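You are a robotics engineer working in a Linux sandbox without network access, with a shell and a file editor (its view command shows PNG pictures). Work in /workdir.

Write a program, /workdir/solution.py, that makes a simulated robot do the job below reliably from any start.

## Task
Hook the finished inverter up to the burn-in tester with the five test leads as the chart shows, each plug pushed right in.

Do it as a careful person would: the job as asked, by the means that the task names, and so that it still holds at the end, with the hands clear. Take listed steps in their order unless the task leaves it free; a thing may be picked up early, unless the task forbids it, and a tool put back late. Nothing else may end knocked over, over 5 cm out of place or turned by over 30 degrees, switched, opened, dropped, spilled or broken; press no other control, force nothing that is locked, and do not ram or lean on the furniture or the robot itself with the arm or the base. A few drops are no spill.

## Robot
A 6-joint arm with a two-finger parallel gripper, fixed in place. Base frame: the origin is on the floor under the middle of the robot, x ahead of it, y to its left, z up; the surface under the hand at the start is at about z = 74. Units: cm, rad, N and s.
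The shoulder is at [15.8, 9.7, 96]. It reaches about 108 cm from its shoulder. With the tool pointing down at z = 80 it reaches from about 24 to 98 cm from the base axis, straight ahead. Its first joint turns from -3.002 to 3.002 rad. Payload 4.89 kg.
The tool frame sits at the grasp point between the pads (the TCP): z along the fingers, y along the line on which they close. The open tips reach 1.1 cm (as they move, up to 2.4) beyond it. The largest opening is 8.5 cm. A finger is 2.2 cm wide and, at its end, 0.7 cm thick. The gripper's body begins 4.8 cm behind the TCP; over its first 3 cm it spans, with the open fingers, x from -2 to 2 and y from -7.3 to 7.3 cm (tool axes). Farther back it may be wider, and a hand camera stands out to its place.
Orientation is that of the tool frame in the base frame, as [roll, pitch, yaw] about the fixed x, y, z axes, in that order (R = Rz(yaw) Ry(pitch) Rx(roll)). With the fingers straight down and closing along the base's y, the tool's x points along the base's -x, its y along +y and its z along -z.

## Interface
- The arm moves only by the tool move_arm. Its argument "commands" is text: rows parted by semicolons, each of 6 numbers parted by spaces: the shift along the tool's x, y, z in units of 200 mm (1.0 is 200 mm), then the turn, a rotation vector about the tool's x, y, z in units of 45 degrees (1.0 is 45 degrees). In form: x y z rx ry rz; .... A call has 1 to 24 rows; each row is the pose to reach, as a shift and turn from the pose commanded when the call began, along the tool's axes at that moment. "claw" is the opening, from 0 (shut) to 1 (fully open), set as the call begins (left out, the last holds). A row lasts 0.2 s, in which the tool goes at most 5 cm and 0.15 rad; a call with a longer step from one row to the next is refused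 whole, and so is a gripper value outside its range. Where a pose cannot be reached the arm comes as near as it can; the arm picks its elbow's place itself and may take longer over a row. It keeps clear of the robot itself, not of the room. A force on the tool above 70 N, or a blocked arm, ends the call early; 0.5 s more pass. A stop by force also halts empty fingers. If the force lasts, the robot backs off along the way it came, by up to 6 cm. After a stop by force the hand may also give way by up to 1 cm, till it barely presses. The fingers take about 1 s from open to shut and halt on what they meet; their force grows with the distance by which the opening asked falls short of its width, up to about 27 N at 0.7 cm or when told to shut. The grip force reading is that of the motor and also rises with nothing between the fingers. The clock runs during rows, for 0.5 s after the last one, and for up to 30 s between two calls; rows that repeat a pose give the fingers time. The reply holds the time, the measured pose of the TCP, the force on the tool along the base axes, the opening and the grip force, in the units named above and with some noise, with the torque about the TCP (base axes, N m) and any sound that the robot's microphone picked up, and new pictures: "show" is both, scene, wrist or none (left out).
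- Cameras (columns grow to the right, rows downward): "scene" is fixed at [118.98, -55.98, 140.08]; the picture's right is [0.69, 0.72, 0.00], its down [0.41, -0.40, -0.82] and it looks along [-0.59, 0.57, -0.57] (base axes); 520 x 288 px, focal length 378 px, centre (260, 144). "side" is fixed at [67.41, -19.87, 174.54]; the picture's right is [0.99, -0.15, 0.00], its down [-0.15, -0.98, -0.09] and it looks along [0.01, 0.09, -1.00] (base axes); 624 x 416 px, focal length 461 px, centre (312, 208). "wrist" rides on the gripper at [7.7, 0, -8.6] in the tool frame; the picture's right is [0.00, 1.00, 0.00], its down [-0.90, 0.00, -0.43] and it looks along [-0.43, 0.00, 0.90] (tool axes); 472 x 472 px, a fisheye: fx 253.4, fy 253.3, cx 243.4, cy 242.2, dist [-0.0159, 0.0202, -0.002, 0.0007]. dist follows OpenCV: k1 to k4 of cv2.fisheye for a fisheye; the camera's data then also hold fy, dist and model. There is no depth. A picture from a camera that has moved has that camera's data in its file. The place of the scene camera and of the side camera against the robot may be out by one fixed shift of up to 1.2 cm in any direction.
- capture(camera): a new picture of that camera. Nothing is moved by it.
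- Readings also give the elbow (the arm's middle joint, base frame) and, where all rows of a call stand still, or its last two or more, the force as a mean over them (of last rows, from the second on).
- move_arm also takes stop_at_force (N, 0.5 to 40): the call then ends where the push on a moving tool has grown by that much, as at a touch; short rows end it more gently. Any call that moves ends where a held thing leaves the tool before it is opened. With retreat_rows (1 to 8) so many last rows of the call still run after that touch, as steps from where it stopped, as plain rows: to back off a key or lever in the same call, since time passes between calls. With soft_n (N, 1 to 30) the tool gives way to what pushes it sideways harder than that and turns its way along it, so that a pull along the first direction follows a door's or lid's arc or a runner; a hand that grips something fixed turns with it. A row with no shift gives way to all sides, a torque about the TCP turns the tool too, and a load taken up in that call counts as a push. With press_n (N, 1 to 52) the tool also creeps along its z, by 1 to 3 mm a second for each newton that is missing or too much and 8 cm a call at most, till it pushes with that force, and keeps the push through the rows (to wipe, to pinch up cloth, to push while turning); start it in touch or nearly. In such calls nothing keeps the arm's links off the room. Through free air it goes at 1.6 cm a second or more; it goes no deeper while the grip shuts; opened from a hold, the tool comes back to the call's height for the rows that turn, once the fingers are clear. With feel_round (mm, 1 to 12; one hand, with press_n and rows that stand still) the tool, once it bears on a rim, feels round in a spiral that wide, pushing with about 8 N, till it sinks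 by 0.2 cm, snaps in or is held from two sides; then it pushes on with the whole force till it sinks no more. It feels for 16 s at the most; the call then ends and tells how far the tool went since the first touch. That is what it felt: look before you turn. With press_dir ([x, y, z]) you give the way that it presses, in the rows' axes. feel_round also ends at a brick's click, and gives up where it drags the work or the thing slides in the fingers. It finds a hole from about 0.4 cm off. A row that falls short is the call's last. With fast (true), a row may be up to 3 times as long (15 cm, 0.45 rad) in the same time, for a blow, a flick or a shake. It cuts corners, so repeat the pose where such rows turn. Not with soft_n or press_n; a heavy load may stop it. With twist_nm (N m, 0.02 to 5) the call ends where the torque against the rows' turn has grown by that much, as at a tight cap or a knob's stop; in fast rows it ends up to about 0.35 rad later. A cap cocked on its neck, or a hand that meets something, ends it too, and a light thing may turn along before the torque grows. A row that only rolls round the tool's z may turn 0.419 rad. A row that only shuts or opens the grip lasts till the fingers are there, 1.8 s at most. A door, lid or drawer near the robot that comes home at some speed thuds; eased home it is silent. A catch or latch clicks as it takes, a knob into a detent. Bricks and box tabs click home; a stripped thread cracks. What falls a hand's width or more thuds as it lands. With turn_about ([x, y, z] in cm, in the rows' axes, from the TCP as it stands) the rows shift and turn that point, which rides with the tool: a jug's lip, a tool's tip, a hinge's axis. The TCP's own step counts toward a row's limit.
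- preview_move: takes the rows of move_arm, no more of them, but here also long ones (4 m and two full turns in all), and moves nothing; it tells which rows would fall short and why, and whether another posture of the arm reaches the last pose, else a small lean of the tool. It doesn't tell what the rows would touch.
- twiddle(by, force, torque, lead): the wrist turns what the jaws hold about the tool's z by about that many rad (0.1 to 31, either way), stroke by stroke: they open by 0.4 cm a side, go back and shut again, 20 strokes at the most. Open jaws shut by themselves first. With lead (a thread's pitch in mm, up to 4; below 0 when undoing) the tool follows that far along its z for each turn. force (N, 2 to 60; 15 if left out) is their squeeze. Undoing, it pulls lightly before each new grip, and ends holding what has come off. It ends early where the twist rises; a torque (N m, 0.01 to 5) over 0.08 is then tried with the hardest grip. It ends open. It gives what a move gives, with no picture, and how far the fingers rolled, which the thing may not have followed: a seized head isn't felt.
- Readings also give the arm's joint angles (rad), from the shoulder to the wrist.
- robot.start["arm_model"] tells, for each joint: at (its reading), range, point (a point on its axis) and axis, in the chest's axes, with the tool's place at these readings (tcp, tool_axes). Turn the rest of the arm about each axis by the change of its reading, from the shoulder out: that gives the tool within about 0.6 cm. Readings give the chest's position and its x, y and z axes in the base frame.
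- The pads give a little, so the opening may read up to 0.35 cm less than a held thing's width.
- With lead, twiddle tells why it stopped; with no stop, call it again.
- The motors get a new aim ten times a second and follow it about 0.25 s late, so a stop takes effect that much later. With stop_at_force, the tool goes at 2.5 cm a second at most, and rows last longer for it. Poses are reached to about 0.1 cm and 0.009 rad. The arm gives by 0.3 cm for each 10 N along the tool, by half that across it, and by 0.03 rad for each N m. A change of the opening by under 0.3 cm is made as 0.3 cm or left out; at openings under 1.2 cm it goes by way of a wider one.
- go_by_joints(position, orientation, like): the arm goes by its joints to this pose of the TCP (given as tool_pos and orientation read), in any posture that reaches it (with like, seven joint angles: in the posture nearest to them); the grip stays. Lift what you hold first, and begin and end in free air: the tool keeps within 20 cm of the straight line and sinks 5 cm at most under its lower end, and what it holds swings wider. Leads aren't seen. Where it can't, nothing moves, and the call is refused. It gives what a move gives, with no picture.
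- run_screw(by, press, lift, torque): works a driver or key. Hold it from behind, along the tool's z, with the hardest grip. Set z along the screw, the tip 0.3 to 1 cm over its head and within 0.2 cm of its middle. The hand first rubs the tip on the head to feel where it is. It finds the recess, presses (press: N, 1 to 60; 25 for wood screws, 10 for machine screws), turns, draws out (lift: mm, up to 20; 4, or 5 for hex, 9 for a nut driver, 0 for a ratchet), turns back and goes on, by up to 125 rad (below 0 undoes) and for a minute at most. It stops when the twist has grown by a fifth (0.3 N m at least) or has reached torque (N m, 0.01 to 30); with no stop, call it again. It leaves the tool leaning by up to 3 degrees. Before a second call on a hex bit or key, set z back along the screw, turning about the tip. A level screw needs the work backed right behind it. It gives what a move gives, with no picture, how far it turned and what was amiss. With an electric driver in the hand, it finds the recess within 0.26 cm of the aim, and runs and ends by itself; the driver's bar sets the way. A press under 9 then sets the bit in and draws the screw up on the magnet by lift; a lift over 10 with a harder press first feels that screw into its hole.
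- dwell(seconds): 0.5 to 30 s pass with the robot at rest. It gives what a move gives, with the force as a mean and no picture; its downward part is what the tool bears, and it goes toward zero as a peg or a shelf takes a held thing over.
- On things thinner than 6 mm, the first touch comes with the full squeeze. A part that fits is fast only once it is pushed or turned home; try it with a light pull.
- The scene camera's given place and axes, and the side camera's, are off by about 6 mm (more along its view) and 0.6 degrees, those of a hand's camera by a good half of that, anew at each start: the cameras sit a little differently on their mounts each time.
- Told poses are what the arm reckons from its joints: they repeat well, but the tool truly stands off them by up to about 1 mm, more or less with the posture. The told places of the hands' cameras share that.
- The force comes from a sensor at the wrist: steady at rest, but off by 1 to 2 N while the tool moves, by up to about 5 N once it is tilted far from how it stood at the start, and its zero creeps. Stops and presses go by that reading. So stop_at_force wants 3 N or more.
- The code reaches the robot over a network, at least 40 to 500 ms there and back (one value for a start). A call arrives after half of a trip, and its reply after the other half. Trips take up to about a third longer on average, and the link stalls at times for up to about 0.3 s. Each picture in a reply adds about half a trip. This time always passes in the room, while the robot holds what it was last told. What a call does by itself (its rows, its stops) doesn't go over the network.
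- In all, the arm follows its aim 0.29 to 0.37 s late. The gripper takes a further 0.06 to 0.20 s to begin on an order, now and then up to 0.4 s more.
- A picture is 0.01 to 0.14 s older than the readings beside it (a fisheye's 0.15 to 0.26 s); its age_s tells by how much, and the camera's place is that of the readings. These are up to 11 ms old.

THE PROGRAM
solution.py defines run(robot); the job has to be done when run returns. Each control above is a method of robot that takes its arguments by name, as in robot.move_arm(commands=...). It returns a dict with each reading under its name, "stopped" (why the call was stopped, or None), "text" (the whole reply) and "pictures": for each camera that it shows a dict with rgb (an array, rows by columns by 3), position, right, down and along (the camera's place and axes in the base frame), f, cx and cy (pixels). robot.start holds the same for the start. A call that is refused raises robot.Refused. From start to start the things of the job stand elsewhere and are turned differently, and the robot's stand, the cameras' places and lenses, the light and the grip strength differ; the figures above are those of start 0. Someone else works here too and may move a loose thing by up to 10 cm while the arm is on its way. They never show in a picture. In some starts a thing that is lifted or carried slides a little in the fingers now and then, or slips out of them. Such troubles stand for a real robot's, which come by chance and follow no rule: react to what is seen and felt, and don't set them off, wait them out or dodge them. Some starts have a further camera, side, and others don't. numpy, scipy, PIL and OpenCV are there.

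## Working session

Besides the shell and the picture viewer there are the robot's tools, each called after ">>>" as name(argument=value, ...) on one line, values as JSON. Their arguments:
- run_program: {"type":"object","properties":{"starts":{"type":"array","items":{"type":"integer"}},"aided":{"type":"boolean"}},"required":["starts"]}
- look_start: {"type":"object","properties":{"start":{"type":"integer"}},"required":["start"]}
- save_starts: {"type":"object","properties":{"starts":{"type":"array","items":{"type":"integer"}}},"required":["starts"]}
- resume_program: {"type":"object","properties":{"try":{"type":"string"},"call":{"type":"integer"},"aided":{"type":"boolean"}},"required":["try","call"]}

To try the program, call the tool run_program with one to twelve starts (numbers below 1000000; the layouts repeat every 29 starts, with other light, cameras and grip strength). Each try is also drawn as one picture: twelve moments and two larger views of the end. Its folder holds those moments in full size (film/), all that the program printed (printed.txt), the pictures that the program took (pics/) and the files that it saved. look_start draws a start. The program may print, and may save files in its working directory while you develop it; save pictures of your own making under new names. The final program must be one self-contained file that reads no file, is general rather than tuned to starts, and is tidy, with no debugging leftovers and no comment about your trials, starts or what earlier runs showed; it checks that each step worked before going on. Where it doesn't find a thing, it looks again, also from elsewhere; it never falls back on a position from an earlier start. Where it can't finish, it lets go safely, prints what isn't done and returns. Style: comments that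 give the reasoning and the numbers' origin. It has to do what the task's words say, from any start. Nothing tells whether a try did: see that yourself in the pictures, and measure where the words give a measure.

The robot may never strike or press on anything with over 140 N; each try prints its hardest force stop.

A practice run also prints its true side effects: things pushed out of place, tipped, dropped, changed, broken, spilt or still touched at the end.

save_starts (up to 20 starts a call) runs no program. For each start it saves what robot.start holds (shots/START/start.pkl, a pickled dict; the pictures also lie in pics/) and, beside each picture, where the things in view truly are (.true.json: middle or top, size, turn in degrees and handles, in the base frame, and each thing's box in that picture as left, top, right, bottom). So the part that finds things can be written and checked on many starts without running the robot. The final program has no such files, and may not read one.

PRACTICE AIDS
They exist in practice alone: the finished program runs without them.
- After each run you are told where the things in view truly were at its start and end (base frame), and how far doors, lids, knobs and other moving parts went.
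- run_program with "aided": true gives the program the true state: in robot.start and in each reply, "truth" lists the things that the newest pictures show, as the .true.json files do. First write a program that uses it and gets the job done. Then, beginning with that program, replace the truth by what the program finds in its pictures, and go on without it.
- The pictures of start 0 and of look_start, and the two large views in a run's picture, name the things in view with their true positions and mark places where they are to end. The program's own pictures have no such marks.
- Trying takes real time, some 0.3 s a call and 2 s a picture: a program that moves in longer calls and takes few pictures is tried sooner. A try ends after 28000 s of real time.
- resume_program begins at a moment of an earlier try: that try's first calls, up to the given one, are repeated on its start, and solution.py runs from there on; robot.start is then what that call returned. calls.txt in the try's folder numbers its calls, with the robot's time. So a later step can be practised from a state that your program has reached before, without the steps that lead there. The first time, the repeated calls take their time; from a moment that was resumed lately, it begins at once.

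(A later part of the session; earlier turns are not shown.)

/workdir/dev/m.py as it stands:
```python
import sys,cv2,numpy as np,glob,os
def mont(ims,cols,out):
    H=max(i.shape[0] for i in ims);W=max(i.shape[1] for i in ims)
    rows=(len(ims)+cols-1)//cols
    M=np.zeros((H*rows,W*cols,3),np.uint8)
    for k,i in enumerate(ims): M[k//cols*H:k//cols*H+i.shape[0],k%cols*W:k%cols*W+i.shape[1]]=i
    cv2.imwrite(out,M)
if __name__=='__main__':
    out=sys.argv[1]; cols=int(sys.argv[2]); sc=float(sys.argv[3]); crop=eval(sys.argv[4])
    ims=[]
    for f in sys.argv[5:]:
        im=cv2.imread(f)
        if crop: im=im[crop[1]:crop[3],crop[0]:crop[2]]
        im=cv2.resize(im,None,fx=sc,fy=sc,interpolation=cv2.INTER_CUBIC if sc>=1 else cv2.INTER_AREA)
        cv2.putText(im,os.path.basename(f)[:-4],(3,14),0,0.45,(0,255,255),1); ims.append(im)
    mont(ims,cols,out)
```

```bash
cd /workdir/dev; sed -n 420,800p main.py
```

```text
    else:
        like = np.exp(-0.5 * (wrap(hue - hues[colour]) / HUE_WINDOWS[colour]) ** 2) * ramp(saturation, 0.2, 0.4)
    return np.where(np.isfinite(rgb[..., 0]), like, np.nan).astype(np.float32)


def agreed(scores):
    """The mean over the views that show a place; if just one of several does, it counts half."""
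    return np.nansum(scores, 0) / np.maximum(np.isfinite(scores).sum(0), min(len(scores), 2))


def upright_score(view, tops, like, strict):
    """How clearly a plug stands under each of a grid of tops, up to 1, by a picture of its likeness.

    It has to stand out on both flanks and beyond its top; if `strict`, all round the far side
    of the top, which no strip of shadow does but its own cable may spoil in a single view.
    """
    side = unit(np.cross(tops - view.pose()[0], UP))
    beyond = np.cross(UP, side)

    def contrast(depth, way):
        inside, outside = (view.sample(tops - depth * UP + reach * way, like) for reach in (0.3, 1.0))
        return np.tanh(1.5 * (inside - outside))

    flanks = [np.mean([contrast(depth, way) for depth in (0.2, 1.0, 1.8)], 0) for way in (side, -side)]
    rim = [contrast(0.0, way) for way in (beyond, 0.71 * (beyond + side), 0.71 * (beyond - side))]
    return np.min(flanks + (rim if strict else [np.max(rim, 0)]), 0)


def spot_plugs(views, tops, colour, hues, least):
    """Those of a grid of tops under which the views agree on an upright plug, the clearest first."""
    scores = [upright_score(view, tops, likeness(view.rgb, colour, hues), len(views) > 1) for view in views]
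    return [tops[at] for at in peaks(ndimage.gaussian_filter(agreed(scores), 0.7), least, 9)]


def outline_strength(view, tops):
    """How well an upright plug's outline lies on the picture's edges, for each of a list of tops."""
    side = unit(np.cross(tops.mean(0) - view.pose()[0], UP))
    outline = [(0.0, way) for way in spokes(20)] + list(itertools.product(np.arange(0.3, 2.5, 0.3), (side, -side)))
    inside, outside = (view.sample(tops[:, None] + [way * (PLUG_R + gap) - depth * UP for depth, way in outline])
                       for gap in (-0.09, 0.09))
    # The root keeps a few strong edges from outweighing many faint ones.
    return np.sqrt(np.linalg.norm(inside - outside, axis=-1)).mean(1)


def fit_plug(views, top):
    """Refines the top of an upright plug to about 0.2 cm, coarse to fine."""
    views = [view for view in views if view.shows(top, 1.6)]
    for reach in (0.9, 0.15) if views else ():
        tops = grid(top, reach, reach, reach / 9).reshape(-1, 3)
        top = tops[np.nansum([outline_strength(view, tops) for view in views], 0).argmax()]
    return top


class Sighting:
    """Several views of one lead, for finding a plug that may lie anyhow."""

    def __init__(self, views, colour, hues):
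        self.pictures = [(view, likeness(view.rgb, colour, hues)) for view in views]

    def stands_in(self, socket):
        """Whether all views show the lead's colour where a plug's top would be; a bare ring fools only one."""
        top, panel = socket + (PLUG_BODY - 0.2) * UP + 0.3 * spokes(8), socket + 2.2 * spokes(16)
        contrasts = [np.median(view.sample(top[None], like)) - np.median(view.sample(panel[None], like))
                     for view, like in self.pictures if view.shows(top[0], 0.7) and view.shows(socket, 2.3)]
        return min(contrasts, default=0) > 0.4

    def thick_spots(self, points):
        """Those of a block of points where the lead is thicker than its cable but not as wide as a ring."""
        patches = []
        for view, like in self.pictures:
            scale = view.focal[0] / (view.pose()[0][2] - points[..., 2].mean())     # pixels a cm
            discs = [cv2.getStructuringElement(cv2.MORPH_ELLIPSE, (2 * round(r * scale) + 1,) * 2) for r in (0.35, 1.0)]
            narrow, wide = (cv2.morphologyEx(np.nan_to_num(like, nan=np.nanmin(like)), cv2.MORPH_OPEN, disc)
                            for disc in discs)
            patch = np.where(np.isfinite(like), np.tanh(1.5 * (narrow - wide)), np.nan)
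            patches.append([view.sample(layer, patch) for layer in points])
        return [points[at] for at in peaks(ndimage.gaussian_filter(agreed(patches), 1.0), 0.2, 7)]

    def body_score(self, middles, axes, blur):
        """How well each body's outline parts the lead's colour from the rest and lies on an edge."""
        scores = []
        for view, like in self.pictures:
            sight = unit(middles - view.pose()[0])
            side = unit(np.cross(sight, axes))
            ahead, bulge = np.cross(side, sight), np.cross(side, axes)
            bulge *= np.sign(np.sum(bulge * ahead, -1, keepdims=True))      # where an end's rim sticks out
            outline = [(at * axes + way * PLUG_R * side, way * side)
                       for way in (1, -1) for at in (-1.3, -0.45, 0.45, 1.3)]
            outline += [(way * (PLUG_BODY / 2 * axes + PLUG_R * (u * bulge + v * side)), way * (u * ahead + v * side))
                        for way in (1, -1) for u, v, _ in map(compass, (-60, -20, 20, 60))]
            offsets, outward = np.moveaxis(np.array(outline), 1, 0)
            # The hue bleeds over an outline, so it is compared farther out than the plain colours.
            inner, outer = (view.sample(middles + offsets + gap * outward, like) for gap in (-blur - 0.1, blur + 0.2))
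            near, far = (view.sample(middles + offsets + gap * outward) for gap in (-blur, blur))
            contrast = np.tanh(1.5 * (inner - outer))
            edge = np.sqrt(np.linalg.norm(near - far, axis=-1) / 100).clip(0, 1) * (contrast > -0.1)
            parts = ((contrast + edge) / 2).reshape(4, 4, -1).mean(1)       # two flanks, two ends
            scores.append(0.7 * parts.mean(0) + 0.3 * parts[:2].min(0))     # any edge makes one flank
        return agreed(scores)

    def with_cable(self, top, axis, body_score):
        """The pose of the plug with that top and axis, turned so that its sleeve shows best."""
        across = unit(np.cross(axis, [0.1, 0.2, 1.0]))      # with any vector that the axis is unlikely to be
        ways = spokes(48)[:, :2] @ [across, np.cross(axis, across)]
        sleeves = top + SLEEVE_AT * axis + np.linspace(0.95, 2.0, 4)[:, None, None] * ways
        scores = []
        for view, like in self.pictures:
            beside = 0.55 * unit(np.cross(top - view.pose()[0], ways))
            on, left, right = (view.sample(sleeves + way * beside, like) for way in (0, 1, -1))
            scores.append(np.tanh(1.5 * (on - np.maximum(left, right))).mean(0))
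        score = ndimage.gaussian_filter1d(agreed(scores), 1.0, mode="wrap")
        # A crossing of cables has no body and a shadow no sleeve, but a sleeve may lie on a ring.
        return Pose(top, axis, ways[score.argmax()], body_score ** 2 * (0.2 + 0.8 * score.max()))

    def fit(self, near):
        """The best pose near a place, by trying ever smaller changes of the dozen best so far."""
        random = np.random.default_rng(0)
        middles, axes = near[None], UP[None]
        for spread, swing, blur in ((0.7, 9.0, 0.25), (0.4, 0.4, 0.2), (0.3, 0.25, 0.15),
                                    (0.2, 0.15, 0.12), (0.1, 0.1, 0.08), (0.05, 0.05, 0.08)):
            parents = random.integers(len(middles), size=1500)
            middles = np.r_[middles, middles[parents] + random.normal(0, spread, (len(parents), 3))]
            axes = np.r_[axes, unit(axes[parents] + random.normal(0, swing, (len(parents), 3)))]
            scores = self.body_score(middles, axes, blur)
            best = np.argsort(-scores)[:12]
            middles, axes = middles[best], axes[best]
        # The sleeve is near the pin, which tells the two ends apart.
        return max((self.with_cable(middles[0] - PLUG_BODY / 2 * axis, axis, max(scores.max(), 0))
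                    for axis in (axes[0], -axes[0])), key=lambda pose: pose.score)


class Plug:
    """One end of a lead: where it stands in its rack and which socket the chart gives it."""

    def __init__(self, colour, rack, other_rack, box, index):
        self.colour, self.box, self.index = colour, box, index
        self.name = f"{colour} lead's plug for the {box.name}"
        self.rack = Pose(rack, -UP, unit(other_rack - rack), 1.0)       # the lead runs straight from rack to rack
        self.tries = 0
        self.home = False

    @property
    def socket(self):
        return self.box.places[self.index]


# ---------------------------------------------------------------- arm

class Arm:
    """Moves the grip point to poses in the base frame and keeps the latest readings."""

    def __init__(self, robot):
        self.robot = robot
        self.aim = None
        self.held = None        # the pose of the plug that was last gripped, in the tool's axes
        self.snaps = 0
        self.note(robot.start)
        self.camera = self.axes.T @ (np.array(robot.start["pictures"]["wrist"]["position"]) - self.place)

    def note(self, reply):
        self.reply = reply
        self.axes = Rotation.from_euler("xyz", reply["orientation"]).as_matrix()
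        self.place = np.array(reply["tool_pos"]) + GRIP_AHEAD * self.axes[:, 2]
        self.gap = reply["finger_gap"]
        self.stopped = reply["stopped"]
        self.snaps += "snap" in str(reply.get("heard"))
        # Rows count from the commanded pose. It is tracked here, but after a stop, a press or a
        # pose out of reach the robot goes on from where it stands.
        if (self.aim is None or self.stopped or distance(self.aim[0], self.place) > 0.2
                or Rotation.from_matrix(self.aim[1].T @ self.axes).magnitude() > 0.015):
            self.aim = self.place, self.axes

    def move(self, place=None, axes=None, rest=0, **options):
        """Goes in a straight line, then stands for `rest` rows; the options are those of move_arm."""
        start, frame = self.aim
        place = start if place is None else np.asarray(place, float)
        axes = frame if axes is None else axes
        shift = frame.T @ (place - start - GRIP_AHEAD * (axes[:, 2] - frame[:, 2]))
        twist = Rotation.from_matrix(frame.T @ axes).as_rotvec()
        count = max(1, math.ceil(max(np.linalg.norm(shift) / ROW_SHIFT, np.linalg.norm(twist) / ROW_TURN)))
        if count + rest > 24:
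            self.move((start + place) / 2, frame @ Rotation.from_rotvec(twist / 2).as_matrix())
            if not self.stopped:
                self.move(place, axes, rest, **options)
            return
        last = np.r_[shift / 20, twist / (np.pi / 4)]
        rows = [last * min(row / count, 1) for row in range(1, count + rest + 1)]
        self.aim = place, axes
        self.note(self.robot.move_arm(commands=";".join(" ".join(f"{value:.5f}" for value in row) for row in rows),
                                      **options))

    def travel(self, place=None, axes=None, **options):
        """A move through free air, which nothing should stop."""
        if axes is not None:
            middle = (self.aim[0] + place) / 2
            now, then = (wrist_roll(middle, heading(-frame[:, 0])) for frame in (self.aim[1], axes))
            if abs(then - now) > 150:       # the short way round might lead past the last joint's stop
                self.travel(middle, within_reach(middle, hand_axes(heading(-axes[:, 0]) - (then - now) / 2)))
        self.move(place, axes, **options)
        if self.stopped:
            raise Setback(f"the arm was stopped on its way: {self.stopped}")

    def rise_to(self, z, **options):
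        self.travel([*self.aim[0][:2], max(z, self.aim[0][2])], **options)

    def press_down(self, newtons, rows, **options):
        self.move(rest=rows, press_n=newtons, press_dir=[float(part) for part in self.aim[1].T @ -UP], **options)

    def lower_to(self, place):
        """Lowers the open hand; it ends 0.25 cm short of any touch, as shutting moves the tips on."""
        self.move(place - 0.25 * UP, stop_at_force=4)
        self.travel(self.place + 0.25 * UP)

    def shut_on(self, pose):
        self.move(claw=0)
        self.held = pose.seen_from(self.place, self.axes)

    def holds_something(self):
        return 0.15 < self.gap < 2.5 and self.reply["gripper_force"] > 5

    def holds_plug(self):
        return abs(self.gap - 2 * PLUG_R) < 0.35    # the give of the pads


# ---------------------------------------------------------------- the job

class HookUp:
    def __init__(self, robot):
        self.robot = robot
        self.arm = Arm(robot)
        self.mount = np.zeros(6)
        self.centre = np.array([65.0, 0.0, BENCH_Z + BOX_HEIGHT])   # middle of the arm's reach, till sockets are seen
        self.along = self.back = None       # along the row of sockets, away from the robot; toward the chart
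        self.hues = {}
        self.boxes = []
        self.leads = {}                     # colour: (plug for the inverter, plug for the tester)

    @property
    def panel_z(self):
        return self.centre[2]

    @property
    def frame(self):
        return np.array([self.along, self.back, UP])

    @property
    def chart_axes(self):
        """Right, up and outward on the chart, which leans back by some 30 degrees behind the boxes."""
        right = np.cross(self.back, UP)
        return np.array([right, self.back, UP]) @ turn(right, 60).T

    @property
    def over_chart(self):
        return self.panel_z - BOX_HEIGHT + CHART_HEIGHT + 5

    def look(self, place=None, axes=None, **options):
        """A wrist view from that pose; the extra row lets the arm settle, as the picture lags."""
        self.arm.travel(place, axes, rest=1, show="wrist", **options)
        return View(self.arm.reply["pictures"]["wrist"], self.mount).without_gripper()

    def look_at(self, target, yaw, span, lean=None, toward=None):
        """A view from `span` away with the target well clear of the fingers.

        Unless told otherwise the hand leans away from the robot for far targets and toward it
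        for near ones, which keeps all of them in reach.
        """
        if lean is None:
            lean, toward = np.clip(np.hypot(*target[:2]) - 65, -15, 25), heading(target)
        axes = hand_axes(yaw, lean, toward)
        return self.look(target - span * axes[:, 2] - axes @ self.arm.camera, axes)

    def bench_heading(self, degrees):
        """A heading counted from the row of sockets: 90 is toward the chart."""
        return heading(compass(degrees)[:2] @ [self.along, self.back])

    # ------------------------------------------------------------ survey

    def find_sockets(self):
        """Finds the middle of the sockets, the way their row runs and which side is the front."""
        aims = []
        for camera in ("scene", "side"):
            if camera in self.robot.start["pictures"]:
                picture = self.robot.capture(camera=camera)["pictures"][camera]
                rings = find_rings(View(picture, np.zeros(6)), self.centre, 50, 0.7)
                if len(rings) >= 5:
                    aims.append(np.mean([ring.place for ring in rings], 0))
                    break
        aims += [np.r_[65 * compass(way)[:2], self.panel_z] for way in (0, 30, -30)]
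        self.arm.rise_to(self.over_chart, claw=CLAW)
        for aim in aims:
            for _ in range(2):      # a glimpse of some sockets tells where to look next
                view = self.look_at(aim, -90, 38, lean=0)
                places = np.array([ring.place for ring in find_rings(view, aim, 45, 0.85)])
                if len(places) >= 2 * len(COLOURS):
                    return self.take_bearings(view, places)
                if len(places) < 3:
                    break
                aim = places.mean(0)
        raise Setback("the sockets were not found")

    def take_bearings(self, view, places):
        def in_line(pair):
            return np.sum(np.abs(np.cross(places - pair[0], unit(pair[1] - pair[0]))[:, 2]) < 0.6), distance(*pair)

        def print_on(side):
            return np.nanmedian([view.sample(grid(place + LABEL_OFFSET * side, 0.6, 0.6, 0.1)).mean(-1).std()
                                 for place in places])

        a, b = max(itertools.combinations(places, 2), key=in_line)
        self.centre = places.mean(0)
        self.along = unit(b - a) * math.copysign(1, (b - a) @ self.centre)
        self.back = min((way * np.cross(UP, self.along) for way in (1, -1)), key=print_on)

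    def survey(self, shift):
        """Looks the bench over and works out which plug goes where; `shift` varies the viewpoints."""
        self.find_sockets()
        origin = self.centre + shift @ self.frame

        def view_of(u, v, yaw, span):
            return self.look_at(origin + [u, v, 0] @ self.frame, self.bench_heading(yaw), span)

        chart = origin + CHART_AT @ self.frame      # reading it forgives 7 cm of error
        text_axes = np.array([np.cross(self.back, UP), self.back, UP])
        views = [self.look_at(origin, self.bench_heading(-90), 38, lean=0)]
        chart_view = self.look_at(chart, self.bench_heading(-90), 28, lean=35, toward=heading(self.back))
        # Each box's print and each rack from close by and from two sides, then all from behind.
        views += [view_of(11, -3, -90, 22), view_of(-16, -6, -75, 23), view_of(-17, -9, 0, 24),
                  view_of(14, -10, 0, 25), view_of(16, -9, 60, 26)]
        self.arm.rise_to(self.over_chart)
        views.append(self.look_at(origin - 4 * self.back, self.bench_heading(90), 38, lean=0))

        rings = calibrate(views, self.centre)
        self.mount = chart_view.mount = views[0].mount
        self.centre = np.mean([ring.place for ring in rings], 0)
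        self.hues = {colour: hsv(np.median([ring.rgb for ring in rings if ring.colour == colour] or [UP], 0))[0]
                     for colour in HUES}
        entries = read_chart(chart_view, chart, self.chart_axes)
        wiring = {}
        for colour, names in entries.items():
            labels = {k: [line for view in views
                          for line in lettering(view, ring.place - LABEL_OFFSET * self.back, 2.1, 0.85, text_axes)]
                      for k, ring in enumerate(rings) if ring.colour == colour}
            ends = [named_socket(name, labels) for name in names]
            if None not in ends and ends[0] != ends[1]:
                wiring[colour] = ends
        if not wiring:
            raise Setback("the chart could not be read")
        self.pair_up(rings, wiring, self.find_racked_plugs(views))

    def find_racked_plugs(self, views):
        """For each colour the tops of its two plugs, one on either side in front of the boxes."""
        racked, taken = {}, []
        for colour in COLOURS:      # black comes last, as the shaded side of any plug is dark too
            ends = []
            for side in (-1, 1):
                middle = self.centre + [18 * side, -17, RACKED_TOP - BOX_HEIGHT] @ self.frame
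                tops = grid(middle, 16, 12, 0.25, self.frame)
                spots = spot_plugs(views, tops, colour, self.hues, 0.5 if colour == "black" else 0.2)
                ends += [fit_plug(views, top) for top in spots if all(distance(top, other) > 1.5 for other in taken)][:1]
            taken += ends
            if len(ends) == 2:
                racked[colour] = ends
        return racked

    def pair_up(self, rings, wiring, racked):
        """Sorts the sockets into the two boxes and gives each plug the socket on its own side."""
        def box_of(ring):
            return min((distance(ring.place, rings[ends[side]].place), side)
                       for ends in wiring.values() for side in (0, 1))[1]

        members = [[k for k, ring in enumerate(rings) if box_of(ring) == side] for side in (0, 1)]
        colours = wiring.keys() & racked.keys()
        if len(colours) < len(self.leads):
            raise Setback("it showed less than the one before")
        self.boxes = [Box(name, [rings[k] for k in ks]) for name, ks in zip(("inverter", "tester"), members)]
        self.leads = {}
        for colour in colours:
            tops = sorted(racked[colour], key=lambda top: distance(top, self.boxes[0].places.mean(0)))
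            self.leads[colour] = [Plug(colour, tops[side], tops[1 - side], self.boxes[side],
                                       members[side].index(wiring[colour][side])) for side in (0, 1)]
```

```bash
cd /workdir/dev; sed -n 800,1140p main.py; cat force.py; cat spy.py; ls ../runs | tail -30
```

```text
    # ------------------------------------------------------------ an upright plug

    @property
    def clear_z(self):
        """Height at which a pin passes over the plugs that are in."""
        return self.panel_z + PLUG_BODY + 1.3

    @property
    def carry_z(self):
        return self.clear_z + PLUG_PIN + PLUG_BODY - GRIP_DEPTH

    def partner(self, plug):
        return next(end for end in self.leads[plug.colour] if end is not plug)

    def behind_front_row(self, plug):
        return np.max((plug.socket - plug.box.places) @ self.back)

    def cable_heading(self, plug):
        """The way the cable should leave the socket: to the front, where it covers no other socket.

        It slants toward the lead's other end, and by more where it must pass a socket in front.
        """
        slant = 55 if self.behind_front_row(plug) > 4 else 22
        return self.bench_heading(-90 + math.copysign(slant, (self.partner(plug).socket - plug.socket) @ self.along))

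    def grip_axes(self, pose):
        """Tool axes with a finger on either side of an upright plug's cable."""
        yaw = heading(pose.cable * math.copysign(1, pose.cable @ self.along))
        # Pointing straight down the arm reaches 98 cm at most, so farther out the hand leans outward.
        return hand_axes(np.clip(yaw, *heading(self.along) + np.array([-45, 45])),
                         20 if np.hypot(*pose.top[:2]) > 80 else 0)

    def sight_in_rack(self, plug):
        """The plug's pose after a last look from close by."""
        axes, top = self.grip_axes(plug.rack), plug.rack.top
        self.arm.rise_to(self.carry_z)
        view = self.look([*(top - 2 * axes[:, 0])[:2], self.carry_z], axes, claw=CLAW)
        if not spot_plugs([view], grid(top, 1.5, 1.5, 0.25), plug.colour, self.hues, 0.25):
            raise Setback("it is not in its rack")
        seen = fit_plug([view], top)
        # If it has not moved, two sightings are better than one.
        return plug.rack._replace(top=(seen + top) / 2 if distance(seen, top) < 0.5 else seen)

    def draw_out(self, plug, pose):
        """Grips an upright plug and lifts it out of its hole."""
        axes, top = self.grip_axes(pose), pose.top
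        self.arm.travel([*top[:2], max(top[2] + 3, self.panel_z + 3)], axes, claw=CLAW)
        self.arm.lower_to(top - GRIP_DEPTH * UP)
        if self.arm.place[2] > top[2] + 0.2:    # a finger on the cable's sleeve still leaves enough to grip
            raise Setback("the fingers met something on their way down to it")
        self.arm.shut_on(pose._replace(axis=-UP, score=1.0))     # its hole holds it upright
        if not self.arm.holds_plug():
            raise Setback(f"the fingers shut to {self.arm.gap} cm, not on the plug")
        # Once the pin is out it rises toward the other end, which keeps the lead slack, and away
        # from the bench's edge, as far as 9 cm short of the sockets.
        self.arm.travel(self.arm.aim[0] + (PLUG_PIN + 0.6) * UP)
        ahead = top + 5 * plug.rack.cable + max((self.centre - top) @ self.back - 9, 0) * self.back
        self.arm.travel([*ahead[:2], self.carry_z])

    def upright_grip(self, plug):
        """How to hold the gripped plug upright, with its cable as near to its heading as the arm allows.

        The hand faces away from the robot. If it has to lean back, it comes from the front or from
        the far side, since any other way would bring the arm's wrist down onto the boxes.
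        """
        held, obstacles = self.arm.held, self.obstacles()
        tip = (held.top + (PLUG_BODY + PLUG_PIN) * held.axis) * [1, 0, 1]       # the pads centre the plug

        def cost(axes):     # in degrees that the cable is off
            place = plug.socket - 1.4 * UP - axes @ tip
            return (abs(wrap(heading(axes @ held.cable) - self.cable_heading(plug)))
                    + 50 * overreach(place, axes) + 10 * crowding(obstacles, place, axes))

        yaws = range(-70, 71, 5) if held.lean > -10 else range(-115, 1, 5)
        axes = min((hand_axes(self.bench_heading(yaw), held.lean) for yaw in yaws), key=cost)
        return Grip(axes, axes @ tip)

    def hover(self, plug, grip):
        """Brings the pin over its socket, wherever the box stands by now."""
        for _ in range(4):
            expected = plug.socket
            view = self.look(np.r_[expected[:2], self.clear_z] - grip.tip, grip.axes)
            if not self.arm.holds_plug():
                raise Setback("it slipped out of the fingers")
            if self.arm.held.lean <= -10:       # the fingers hide the rings; the search has just seen them
                return
            seen = plug.box.follow(view)
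            if (plug.index in seen or len(seen) >= 3) and distance(plug.socket, expected) < 1.0:
                return
            if len(seen) < 3:       # from higher up the whole box shows
                plug.box.follow(self.look(self.arm.aim[0] + 6 * UP))
        raise Setback("its socket was not found")

    def push_in(self, plug, forces):
        """Feels the pin into the socket, presses with rising forces until it snaps home, and lets go."""
        if not (self.arm.holds_plug() and self.can_go_in(self.arm.held)):
            raise Setback("it is held awkwardly and is first laid on its box")
        grip = self.upright_grip(plug)
        for spiral in (4, 8, 12):
            self.hover(plug, grip)
            mouth = plug.socket - grip.tip      # the grip point when the pin is level with the panel
            snaps = self.arm.snaps
            self.arm.move(mouth - 0.8 * UP, stop_at_force=5)
            if self.arm.place[2] > mouth[2] + 0.8:
                raise Setback("it has slid in the fingers")
            self.arm.press_down(14, 9, feel_round=spiral)       # too little to wedge a slanting pin
            depth = mouth[2] - self.arm.place[2]
            if depth > PLUG_PIN + 0.6 or not self.arm.holds_plug():
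                raise Setback("it gave way in the fingers")
            if self.arm.stopped and depth > 0.25:       # a pin enters 0.5 cm freely
                for newtons in forces:
                    if self.arm.snaps == snaps:
                        self.arm.press_down(newtons, 9)
                plug.home = self.arm.snaps > snaps
                self.arm.move(claw=CLAW)
                self.arm.rise_to(self.carry_z)
                return
            self.arm.rise_to(self.carry_z)
        raise Setback("the pin did not find the hole")

    def press_on_top(self, plug):
        """Pushes a plug that stands proud right in with the shut fingertips, where it cannot slide."""
        axes = within_reach(plug.socket, hand_axes(self.bench_heading(0)))
        seated = plug.socket + PLUG_BODY * UP - FINGERTIP * axes[:, 2]
        snaps = self.arm.snaps
        self.arm.travel([*seated[:2], self.carry_z], axes, claw=0, rest=4)
        self.arm.move(seated - 0.6 * UP, stop_at_force=4)
        if self.arm.stopped:
            self.arm.press_down(48, 12)     # the firmest push fit takes 45 N
            plug.home = self.arm.snaps > snaps or abs(self.arm.place[2] - seated[2]) < 0.4
        self.arm.rise_to(self.carry_z)
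        if not plug.home:
            raise Setback("it does not sit in its socket")

    # ------------------------------------------------------------ a stray plug

    def views_round(self, place, offsets, span):
        """Views of places on the panels' level, at offsets from `place` along the row and toward the chart."""
        self.arm.rise_to(self.carry_z, claw=CLAW)
        return [self.look_at(np.r_[place[:2], self.panel_z] + u * self.along + v * self.back,
                             self.bench_heading(-75), span) for u, v in offsets]

    def scan(self, shift=0):
        """Six views that show each part of the bench at least twice."""
        offsets = np.array([(-17, -13), (-17, 0), (0, 0), (0, -13), (18, -13), (18, 0)])
        views = self.views_round(self.centre, offsets + shift, 26)
        for box in self.boxes:
            box.follow(min(views, key=lambda view: distance(view.pose()[0], box.places.mean(0))))
        return views

    def close_up(self, plug, place):
        """Views from four sides, slanting enough to show how the plug tilts."""
        return Sighting(self.views_round(place, [(-10, -2), (0, -7), (9, -2), (0, 6)], 18), plug.colour, self.hues)

    def standing_tops(self):
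        """The tops of the plugs that are in, and of those that still wait in their racks."""
        return [plug.socket + PLUG_BODY * UP if plug.home else plug.rack.top
                for ends in self.leads.values() for plug in ends if plug.home or not plug.tries]

    def search(self, plug):
        """The pose of a plug that is not where it should be."""
        def possible(pose):     # neither another plug nor sunk in a box, as a ring seems to be
            on_ring = any(distance(pose.middle[:2], place[:2]) < 2.2 for box in self.boxes for place in box.places)
            return (all(distance(pose.middle[:2], top[:2]) > 1.2 for top in self.standing_tops())
                    and not (on_ring and pose.middle[2] < self.panel_z + 0.3))

        sighting = Sighting(self.scan(plug.tries % 3 - 1), plug.colour, self.hues)
        block = np.array([grid(self.centre - 9 * self.back + z * UP, 38, 23, 0.4, self.frame)
                          for z in np.arange(-BOX_HEIGHT - 0.8, PLUG_BODY, 0.4)])
        guesses = [guess for guess in map(sighting.fit, sighting.thick_spots(block)[:30]) if possible(guess)]
        best = None
        for _ in range(4):      # from close by a guess looks up to twice as clear as from afar
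            guess = max(guesses, key=lambda pose: pose.score, default=None)
            if guess is None or 2 * guess.score < (best.score if best else SURE / 4):
                break
            guesses = [other_guess for other_guess in guesses if distance(other_guess.middle, guess.middle) > 2.5]
            pose = self.close_up(plug, guess.middle).fit(guess.middle)
            if possible(pose) and pose.score > (best.score if best else SURE / 2):
                best = pose
        if best is None:
            raise Setback("it was not found")
        if -0.14 < best.axis[2] < 0.22:     # the tilt is seen to some 10 degrees, so such a plug lies flat
            level = compass(heading(best.axis))
            return best._replace(top=best.middle - PLUG_BODY / 2 * level, axis=level)
        return best

    def obstacles(self):
        """Points on the chart and on the tops of the boxes, of the racks and of the plugs that stand in them."""
        def slab(places, margin):
            local = np.array(places) @ self.frame.T
            low, high = local.min(0), local.max(0)
            return grid((low + high) / 2 @ self.frame, *(high - low)[:2] / 2 + margin, 0.3, self.frame)

        parts = [grid(self.centre + CHART_AT @ self.frame, 25, 20, 1.0, self.chart_axes),
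                 slab([place for box in self.boxes for place in box.places], 4.0)]
        parts += [slab([plug.rack.top - PLUG_BODY * UP for plug in side], 1.75) for side in zip(*self.leads.values())]
        parts += [slab([top], PLUG_R) for top in self.standing_tops()]
        return np.concatenate([part.reshape(-1, 3) for part in parts])

    def ways_to_grip(self, pose):
        """Grip points and tool axes for a stray plug: on its body, its pin and its cable, the best first.

        Best is one with room for the hand, and then one from which the plug can be held upright.
        """
        sleeve = pose.top + SLEEVE_AT * pose.axis
        points = np.r_[self.obstacles(), sleeve + np.linspace(1.0, 2.4, 6)[:, None] * pose.cable]
        # An upright plug mostly leans on the front of a box, so there the fingers close along the row.
        toward_pin = heading(pose.axis + 0.25 * pose.axis[2] * self.back)

        def way(spot, yaw, lean, on_body):
            axes = within_reach(spot, hand_axes(allowed_yaw(spot, yaw), lean))
            # The fingertips' lowest corner goes 0.5 cm under the spot, which is 0.15 over a plug's bed.
            place = spot - FINGERTIP * axes[:, 2] + (FINGER_HALF * abs(axes[2, 0]) - 0.5) * UP
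            fit = on_body and self.can_go_in(pose.seen_from(place, axes))
            return (crowding(points, place, axes), not fit, abs(wrist_roll(spot, yaw)) > 100), place, axes

        spots = [(pose.top + depth * pose.axis, toward_pin, depth < SLEEVE_AT) for depth in (1.3, 0.7, 4.4)]
        spots += [(sleeve + out * pose.cable, heading(pose.cable), False) for out in (2.1, 3.2)]
        ways = [min((way(spot, yaw + about, lean, on_body) for lean in (0, 15, 28, -20)
                     for about in (0, 180)), key=itemgetter(0)) for spot, yaw, on_body in spots]
        return [(place, axes) for _, place, axes in sorted(ways, key=itemgetter(0))]

    @staticmethod
    def can_go_in(held):
        """Whether the plug's pose in the hand is known and lets the hand, camera and all, clear the panel."""
        return held.score >= SURE and -MOST_LEAN <= held.lean <= 25

    def pick_up(self, pose):
        """Lifts a stray plug; where the fingers do not get down beside it, the next way is tried."""
        for place, axes in self.ways_to_grip(pose):
            above = [*place[:2], self.carry_z]
            self.arm.travel(above, axes, claw=CLAW)
            self.arm.lower_to(place - 0.2 * UP)
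            if self.arm.place[2] < place[2] + 0.6:
                self.arm.shut_on(pose)
            self.arm.travel(above)
            if self.arm.holds_something():
                return
        raise Setback("the fingers could not get hold of it")

    def lay_aside(self, plug):
        """Carries the plug over the bare strip behind its box's front row, where the hand has room.

        Its cable is turned to the front, a little differently each time.
        """
        held, yaw = self.arm.held, heading(-self.arm.axes[:, 0])
        inward = math.copysign(2.7, (plug.box.places.mean(0) - plug.socket) @ self.along)     # between two sockets
        spot = plug.socket + [inward, 4.7 - self.behind_front_row(plug), 0] @ self.frame
        swing = wrap(self.cable_heading(plug) + 30 * (plug.tries % 3 - 1) - heading(hand_axes(yaw) @ held.cable))
        roll = wrist_roll(spot, yaw)
        axes = within_reach(spot, hand_axes(yaw - roll + np.clip(roll + swing, -150, 150)))
        self.arm.rise_to(self.carry_z)
        self.arm.travel([*(spot - axes @ held.middle)[:2], self.carry_z], axes)

    def let_go(self):
        """Opens the hand safely: what it holds is first set down."""
        if self.arm.holds_something():
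            self.arm.move([*self.arm.place[:2], self.panel_z - BOX_HEIGHT], stop_at_force=4)
        self.arm.move(claw=CLAW)
        self.arm.move([*self.arm.place[:2], max(self.arm.place[2], self.carry_z)])

    # ------------------------------------------------------------ all of it

    def connect(self, plug):
        """One try at getting a plug home, from wherever it is."""
        pose = self.sight_in_rack(plug) if plug.tries == 1 else self.search(plug)
        upright = pose.axis[2] < -0.95
        if upright and distance(pose.top, plug.rack.top) < 1.5 and plug.tries % 3:
            self.draw_out(plug, pose)
            self.push_in(plug, [30, 40])
        elif not (upright and distance(pose.top[:2], plug.socket[:2]) < 0.8):
            self.pick_up(pose)
            self.push_in(plug, [])      # held from the side, it would turn under a firm push
        if not plug.home:
            self.press_on_top(plug)

    def connect_lead(self, ends):
        """While one end goes in the other is still racked, so the order with more slack is taken.

        The ends take turns after three tries: putting one in also draws a stray one to a new place.
        """
        order = min(ends, ends[::-1], key=lambda pair: distance(pair[0].socket, pair[1].rack.top))
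        for plug in order * 3:
            for _ in range(3):
                if plug.home or plug.tries >= MOST_TRIES:
                    break
                plug.tries += 1
                try:
                    self.connect(plug)
                except (Setback, self.robot.Refused) as setback:
                    print(f"The {plug.name}: {setback}.")
                    if self.arm.holds_something():
                        with contextlib.suppress(Setback):      # else it is set down where the hand is
                            self.lay_aside(plug)
                    self.let_go()

    def check(self):
        """Looks whether the plugs that went in still stand in their sockets; true if all ten do."""
        views = self.scan()
        for colour, ends in self.leads.items():
            for plug in ends:
                plug.home = plug.home and Sighting(views, colour, self.hues).stands_in(plug.socket)
        return all(plug.home for ends in self.leads.values() for plug in ends)

    def work(self):
        for shift in ([0, 0, 0], [2, -2, 2], [-2, 1, -2], [0, -3, 0]):
            try:
                self.survey(np.array(shift))
            except Setback as setback:
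                print(f"Survey: {setback}.")
            if len(self.leads) == len(COLOURS):
                break
        for _ in range(3 if self.leads else 0):
            # The lead nearest the boxes goes first, so that none is drawn across a racked one.
            for ends in sorted(self.leads.values(), key=lambda pair: -pair[0].rack.top @ self.back):
                self.connect_lead(ends)
            if self.check():
                break

    def report(self):
        undone = [f"{colour} lead" for colour in COLOURS if colour not in self.leads]
        undone += [plug.name for ends in self.leads.values() for plug in ends if not plug.home]
        print("Not done: " + ", ".join(undone) + "." if undone else "All five leads are plugged in.")


def run(robot):
    job = HookUp(robot)
    try:
        job.work()
    except (Setback, robot.Refused) as setback:
        print(f"Stopped: {setback}.")
        job.let_go()
    job.report()

_plain = run
class _Done(BaseException): pass
def run(robot):
    seed = int(abs(robot.start['pictures']['scene']['position'][0]) * 1000)
    rng = np.random.default_rng(seed)
    saved = draw, travel, search, connect = HookUp.draw_out, Arm.travel, HookUp.search, HookUp.connect
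    plan = {(c, ['inverter', 'tester'][rng.integers(2)]): rng.uniform(0, 1) ** 1.5 * 2 for c in rng.choice(COLOURS, NDROPS, replace=False)}
    state = dict(phase=None, extra=0)
    dropped = []
    slides = set(list(plan)[:NSLIDES]); shut = Arm.shut_on
    def shutting(self, pose):
        if not state.pop('slide', False): return shut(self, pose)
        p0, R0 = self.place, self.axes
        a, d = rng.uniform(5, 18) * rng.choice([-1, 1]), rng.uniform(0.1, 1.2)
        if np.hypot(*p0[:2]) > 90: a = -abs(a) * np.sign((R0 @ turn([0, 1, 0], 1))[2, 2] - R0[2, 2]) * -1
        travel(self, p0 + d * UP, R0 @ turn([0, 1, 0], a)); self.move(claw=0)
        self.held = pose.seen_from(p0, R0); print('FORCED SLIDE %.1f cm %d deg' % (d, a))
    Arm.shut_on = shutting
    def draw_out(self, plug, pose):
        state.update(phase=plan.pop((plug.colour, plug.box.name), None), count=0)
        if state['phase'] is not None:
            dropped.append(plug)
            if (plug.colour, plug.box.name) in slides: state.update(phase=None, slide=True)
        return draw(self, plug, pose)
    def dropping(self, place=None, axes=None, **kw):
        if state['phase'] is not None and self.holds_plug():
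            state['count'] += 1
            f = state['phase'] - (state['count'] - 2)
            if f < 1:
                state['phase'] = None; p0, R0 = self.aim
                R = R0 if axes is None else R0 @ Rotation.from_rotvec(f * Rotation.from_matrix(R0.T @ axes).as_rotvec()).as_matrix()
                travel(self, p0 + f * (np.array(place) - p0), R)
                self.move(claw=0.22, rest=2); self.move(claw=0)
                raise Setback('FORCED DROP')
        travel(self, place, axes, **kw)
    def searching(self, plug):
        p = search(self, plug)
        print(' found', (p.middle - self.centre + [71, 5.2, 79.2]).round(1), 'tilt %d pin %d sc %.2f' % (np.degrees(np.arccos(-p.axis[2])), heading(p.axis), p.score))
        return p
    def connecting(self, plug):
        state['extra'] += plug.tries > 1
        if state['extra'] > EXTRA: print('GAVE UP'); raise _Done
        connect(self, plug)
        if plug.tries > 1: print(' HOME', plug.tries)
        if not plan and all(p.home for p in dropped): print('ALL RECOVERED'); raise _Done
    HookUp.draw_out, Arm.travel, HookUp.search, HookUp.connect = draw_out, dropping, searching, connecting
    try: _plain(robot)
    except _Done: pass
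    finally: HookUp.draw_out, Arm.travel, HookUp.search, HookUp.connect = saved; Arm.shut_on = shut
NDROPS, NSLIDES, EXTRA = 3, 2, 7

_run = run
def run(robot):
    import pickle, inspect
    log = [('start', {}, robot.start)]
    class Spy:
        start = robot.start
        Refused = robot.Refused
        def __getattr__(self, name):
            def call(**kw):
                reply = getattr(robot, name)(**kw)
                fr = inspect.stack()[1:8]
                plug = next((f.frame.f_locals['plug'] for f in fr if 'plug' in f.frame.f_locals), None)
                tag = '<'.join(f.function for f in fr if f.function not in ('move', 'travel', 'run', 'work', '_run', '<module>'))
                log.append(((plug.colour + ' ' + plug.box.name[0].upper() + ' ' if plug else '') + tag, kw, reply))
                return reply
            return call
    try:
        _run(Spy())
    finally:
        pickle.dump(log, open('log.pkl', 'wb'))
008_start200
008_start201
008_start202
008_start203
008_start204
009_start205
009_start206
009_start207
009_start208
009_start209
009_start210
010_start208
011_start208
012_start208
013_start211
013_start212
014_start213
014_start214
014_start215
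014_start216
014_start217
014_start218
015_start211
015_start213
015_start215
015_start219
015_start220
015_start221
015_start222
015_start223
```

```bash
cd /workdir/dev; cat lg.py sh.py rep.py rs.py; for s in 211 213 215 219 220 221 222 223; do echo "== $s"; cat ../runs/015_start$s/printed.txt | cut -c1-170 | head -40; done
```

```text
import pickle,numpy as np,cv2,sys
from m import mont
from scipy.spatial.transform import Rotation
np.set_printoptions(precision=2,suppress=True,linewidth=220)
def log(run): return pickle.load(open(f'/workdir/runs/{run}/log.pkl','rb'))
def G(r): return np.array(r['tool_pos'])+Rotation.from_euler('xyz',r['orientation']).as_matrix()[:,2]
def bgr(r,cam='wrist'): return r['pictures'][cam]['rgb'][:,:,::-1].copy()
def show(L,a=0,b=None,pref=''):
    for i,(t,k,r) in list(enumerate(L))[a:b]:
        if 'tool_pos' in r and t.startswith(pref):
            print(i,t[:44],{x:y for x,y in k.items() if x not in('commands','press_dir')},'t%.0f'%r['time'],G(r),'F',r['ft_force'],'gap',r['finger_gap'],r['gripper_force'],r.get('heard',''),r.get('the tool went since the first touch',''),(r['stopped'] or '')[:50])
if __name__=='__main__':
    show(log(sys.argv[1]),int(sys.argv[2]),int(sys.argv[3]))
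from lg import *
def rows(L,a,b):
    for i in range(a,b):
        t,k,r=L[i]
        if 'tool_pos' not in r: continue
        R=Rotation.from_euler('xyz',r['orientation']).as_matrix()
        print(i,t.replace('dropping<','')[:26],' '.join(f'{x[:4]}={y}' for x,y in k.items() if x not in('commands','press_dir','show')),G(r).round(1),'l%d'%np.degrees(np.arccos(min(1,-R[2,2]))),'F',r['ft_force'],'g',r['finger_gap'],r['gripper_force'],r.get('heard',''),(r['stopped'] or '')[15:40])
# replay the survey of a logged run offline
from main import *
from lg import log,bgr,mont
import main
def replay(run,first=0):
    L=log(run)
    pics=[r for t,k,r in L if 'survey' in t and 'wrist' in r.get('pictures',{}) and k][first:]
    class R:
        start=L[0][2]
        def capture(self,camera): return L[0][2]
    j=HookUp(R()); seq=iter(pics); j.seen=[]
    def look(*a,**k):
        j.seen.append(View(next(seq)['pictures']['wrist'],j.mount).without_gripper()); return j.seen[-1]
    j.look=look; j.arm.rise_to=lambda *a,**k: None
    return j,L
from lg import *
import main
from main import *
def job_of(run):
    from rep import replay
    j,L=replay(run); j.survey(np.zeros(3)); return j,L
def scans(L):
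    out=[]; i=0
    while i<len(L):
        if 'look<look_at<views_round<scan' in L[i][0]:
            out.append(i); i+=6
        else: i+=1
    return out
def views(j,L,a,n): return [View(L[i][2]['pictures']['wrist'],j.mount).without_gripper() for i in range(a,a+n)]
== 211
FORCED SLIDE 0.2 cm 15 deg
The blue lead's plug for the inverter: the pin did not find the hole.
 found [57.9  8.2 79.9] tilt 90 pin -151 sc 0.59
 HOME 2
FORCED SLIDE 1.2 cm 5 deg
The black lead's plug for the inverter: it has slid in the fingers.
 found [56.3  8.6 79.9] tilt 90 pin -141 sc 0.80
The black lead's plug for the inverter: the arm was stopped on its way: stopped in row 2: the held thing left the tool; the commanded pose is now the measured one.
 found [56.2  9.  79.8] tilt 90 pin -143 sc 0.78
 HOME 3
The red lead's plug for the tester: FORCED DROP.
 found [86.3 -1.2 77.5] tilt 15 pin -55 sc 0.32
The red lead's plug for the tester: it is held awkwardly and is first laid on its box.
 found [78.9  7.2 80.5] tilt 63 pin -33 sc 0.51
The red lead's plug for the tester: the fingers could not get hold of it.
 found [78.5  6.2 79.9] tilt 90 pin -33 sc 0.56
The red lead's plug for the tester: the fingers could not get hold of it.
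 found [78.4  6.2 79.8] tilt 90 pin -31 sc 0.54
The red lead's plug for the tester: the fingers could not get hold of it.
GAVE UP
== 213
The green lead's plug for the inverter: FORCED DROP.
 found [48.6 -3.9 77.8] tilt 4 pin -10 sc 0.23
 HOME 2
The blue lead's plug for the inverter: the pin did not find the hole.
 found [58.7  8.1 79.9] tilt 90 pin -159 sc 0.60
 HOME 2
FORCED SLIDE 0.1 cm 5 deg
The brown lead's plug for the tester: the pin did not find the hole.
 found [82.4  8.4 79.8] tilt 90 pin -27 sc 0.58
The brown lead's plug for the tester: the pin did not find the hole.
The brown lead's plug for the tester: it was not found.
The brown lead's plug for the tester: it was not found.
The brown lead's plug for the tester: it was not found.
The brown lead's plug for the tester: it was not found.
GAVE UP
== 215
FORCED SLIDE 0.2 cm -7 deg
The blue lead's plug for the tester: the pin did not find the hole.
 found [86.   8.4 79.8] tilt 90 pin -163 sc 0.54
The blue lead's plug for the tester: it is held awkwardly and is first laid on its box.
 found [82.7  7.5 79.8] tilt 90 pin -163 sc 0.58
The blue lead's plug for the tester: it is held awkwardly and is first laid on its box.
 found [81.6  8.6 79.9] tilt 90 pin 177 sc 0.57
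The blue lead's plug for the tester: it is held awkwardly and is first laid on its box.
 found [82.3  8.  79.8] tilt 90 pin -176 sc 0.56
The blue lead's plug for the tester: it is held awkwardly and is first laid on its box.
 found [82.8  7.8 79.8] tilt 90 pin -166 sc 0.57
The blue lead's plug for the tester: it is held awkwardly and is first laid on its box.
 found [81.3  8.8 79.8] tilt 90 pin 177 sc 0.56
The blue lead's plug for the tester: it is held awkwardly and is first laid on its box.
 found [82.1  7.8 79.8] tilt 90 pin -175 sc 0.55
The blue lead's plug for the tester: it is held awkwardly and is first laid on its box.
GAVE UP
== 219
FORCED SLIDE 0.9 cm 10 deg
The green lead's plug for the inverter: it has slid in the fingers.
 found [62.3  8.7 80. ] tilt 90 pin -159 sc 0.55
 HOME 2
FORCED SLIDE 0.8 cm 13 deg
The blue lead's plug for the inverter: the pin did not find the hole.
 found [55.9  8.  80. ] tilt 90 pin -12 sc 0.60
 HOME 2
The brown lead's plug for the inverter: FORCED DROP.
 found [49.7 -2.9 77. ] tilt 104 pin -101 sc 0.30
The brown lead's plug for the inverter: it is held awkwardly and is first laid on its box.
 found [53.6  8.5 80. ] tilt 90 pin -121 sc 0.58
The brown lead's plug for the inverter: it is held awkwardly and is first laid on its box.
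 found [53.1  6.9 80. ] tilt 90 pin -178 sc 0.56
The brown lead's plug for the inverter: it gave way in the fingers.
 found [59.2  7.8 80.6] tilt 69 pin -11 sc 0.48
 HOME 5
ALL RECOVERED
== 220
The brown lead's plug for the tester: FORCED DROP.
 found [91.4 -7.8 76.8] tilt 90 pin 109 sc 0.35
The brown lead's plug for the tester: the fingers could not get hold of it.
The brown lead's plug for the tester: it was not found.
The brown lead's plug for the tester: it was not found.
The brown lead's plug for the tester: it was not found.
The brown lead's plug for the tester: it was not found.
The brown lead's plug for the tester: it was not found.
The brown lead's plug for the tester: it was not found.
GAVE UP
== 221
FORCED SLIDE 0.4 cm -13 deg
The green lead's plug for the tester: the pin did not find the hole.
 found [79.6  8.3 80.3] tilt 76 pin -148 sc 0.60
 HOME 2
FORCED SLIDE 1.0 cm -12 deg
The blue lead's plug for the inverter: it has slid in the fingers.
 found [57.7  9.  80. ] tilt 90 pin -152 sc 0.57
 HOME 2
The brown lead's plug for the inverter: FORCED DROP.
 found [49.1 -4.3 77. ] tilt 90 pin -100 sc 0.25
 HOME 2
ALL RECOVERED
== 222
The blue lead's plug for the tester: FORCED DROP.
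 found [93.9 -7.9 76.8] tilt 90 pin 112 sc 0.51
The blue lead's plug for the tester: it is held awkwardly and is first laid on its box.
 found [82.7  8.6 79.9] tilt 90 pin -168 sc 0.53
The blue lead's plug for the tester: it is held awkwardly and is first laid on its box.
 found [81.2  8.8 79.9] tilt 90 pin 177 sc 0.54
The blue lead's plug for the tester: it is held awkwardly and is first laid on its box.
 found [81.8  8.  80. ] tilt 90 pin -173 sc 0.55
The blue lead's plug for the tester: it is held awkwardly and is first laid on its box.
 found [82.8  7.4 79.8] tilt 90 pin -168 sc 0.56
The blue lead's plug for the tester: it is held awkwardly and is first laid on its box.
 found [81.4  8.8 79.8] tilt 90 pin 175 sc 0.55
The blue lead's plug for the tester: it is held awkwardly and is first laid on its box.
 found [82.1  8.1 79.9] tilt 90 pin -175 sc 0.55
The blue lead's plug for the tester: it is held awkwardly and is first laid on its box.
GAVE UP
== 223
FORCED SLIDE 0.7 cm -7 deg
The green lead's plug for the tester: the pin did not find the hole.
 found [79.4  8.  80.2] tilt 78 pin -147 sc 0.60
The green lead's plug for the tester: it gave way in the fingers.
 found [86.9  3.1 80.4] tilt 62 pin 158 sc 0.57
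The green lead's plug for the tester: the arm was stopped on its way: stopped in row 2: the held thing left the tool; the commanded pose is now the measured one.
 found [87.   3.1 80.3] tilt 68 pin 161 sc 0.58
The green lead's plug for the tester: the pin did not find the hole.
 found [76.8  8.1 80.2] tilt 76 pin -127 sc 0.60
The green lead's plug for the tester: it does not sit in its socket.
 found [75.   3.5 81.8] tilt 13 pin -75 sc 0.27
The green lead's plug for the tester: it does not sit in its socket.
 found [75.   3.5 81.8] tilt 16 pin -61 sc 0.27
The green lead's plug for the tester: it does not sit in its socket.
 found [74.9  3.5 81.7] tilt 14 pin -72 sc 0.25
 HOME 8
FORCED SLIDE 1.1 cm 11 deg
The blue lead's plug for the inverter: it has slid in the fingers.
GAVE UP
```

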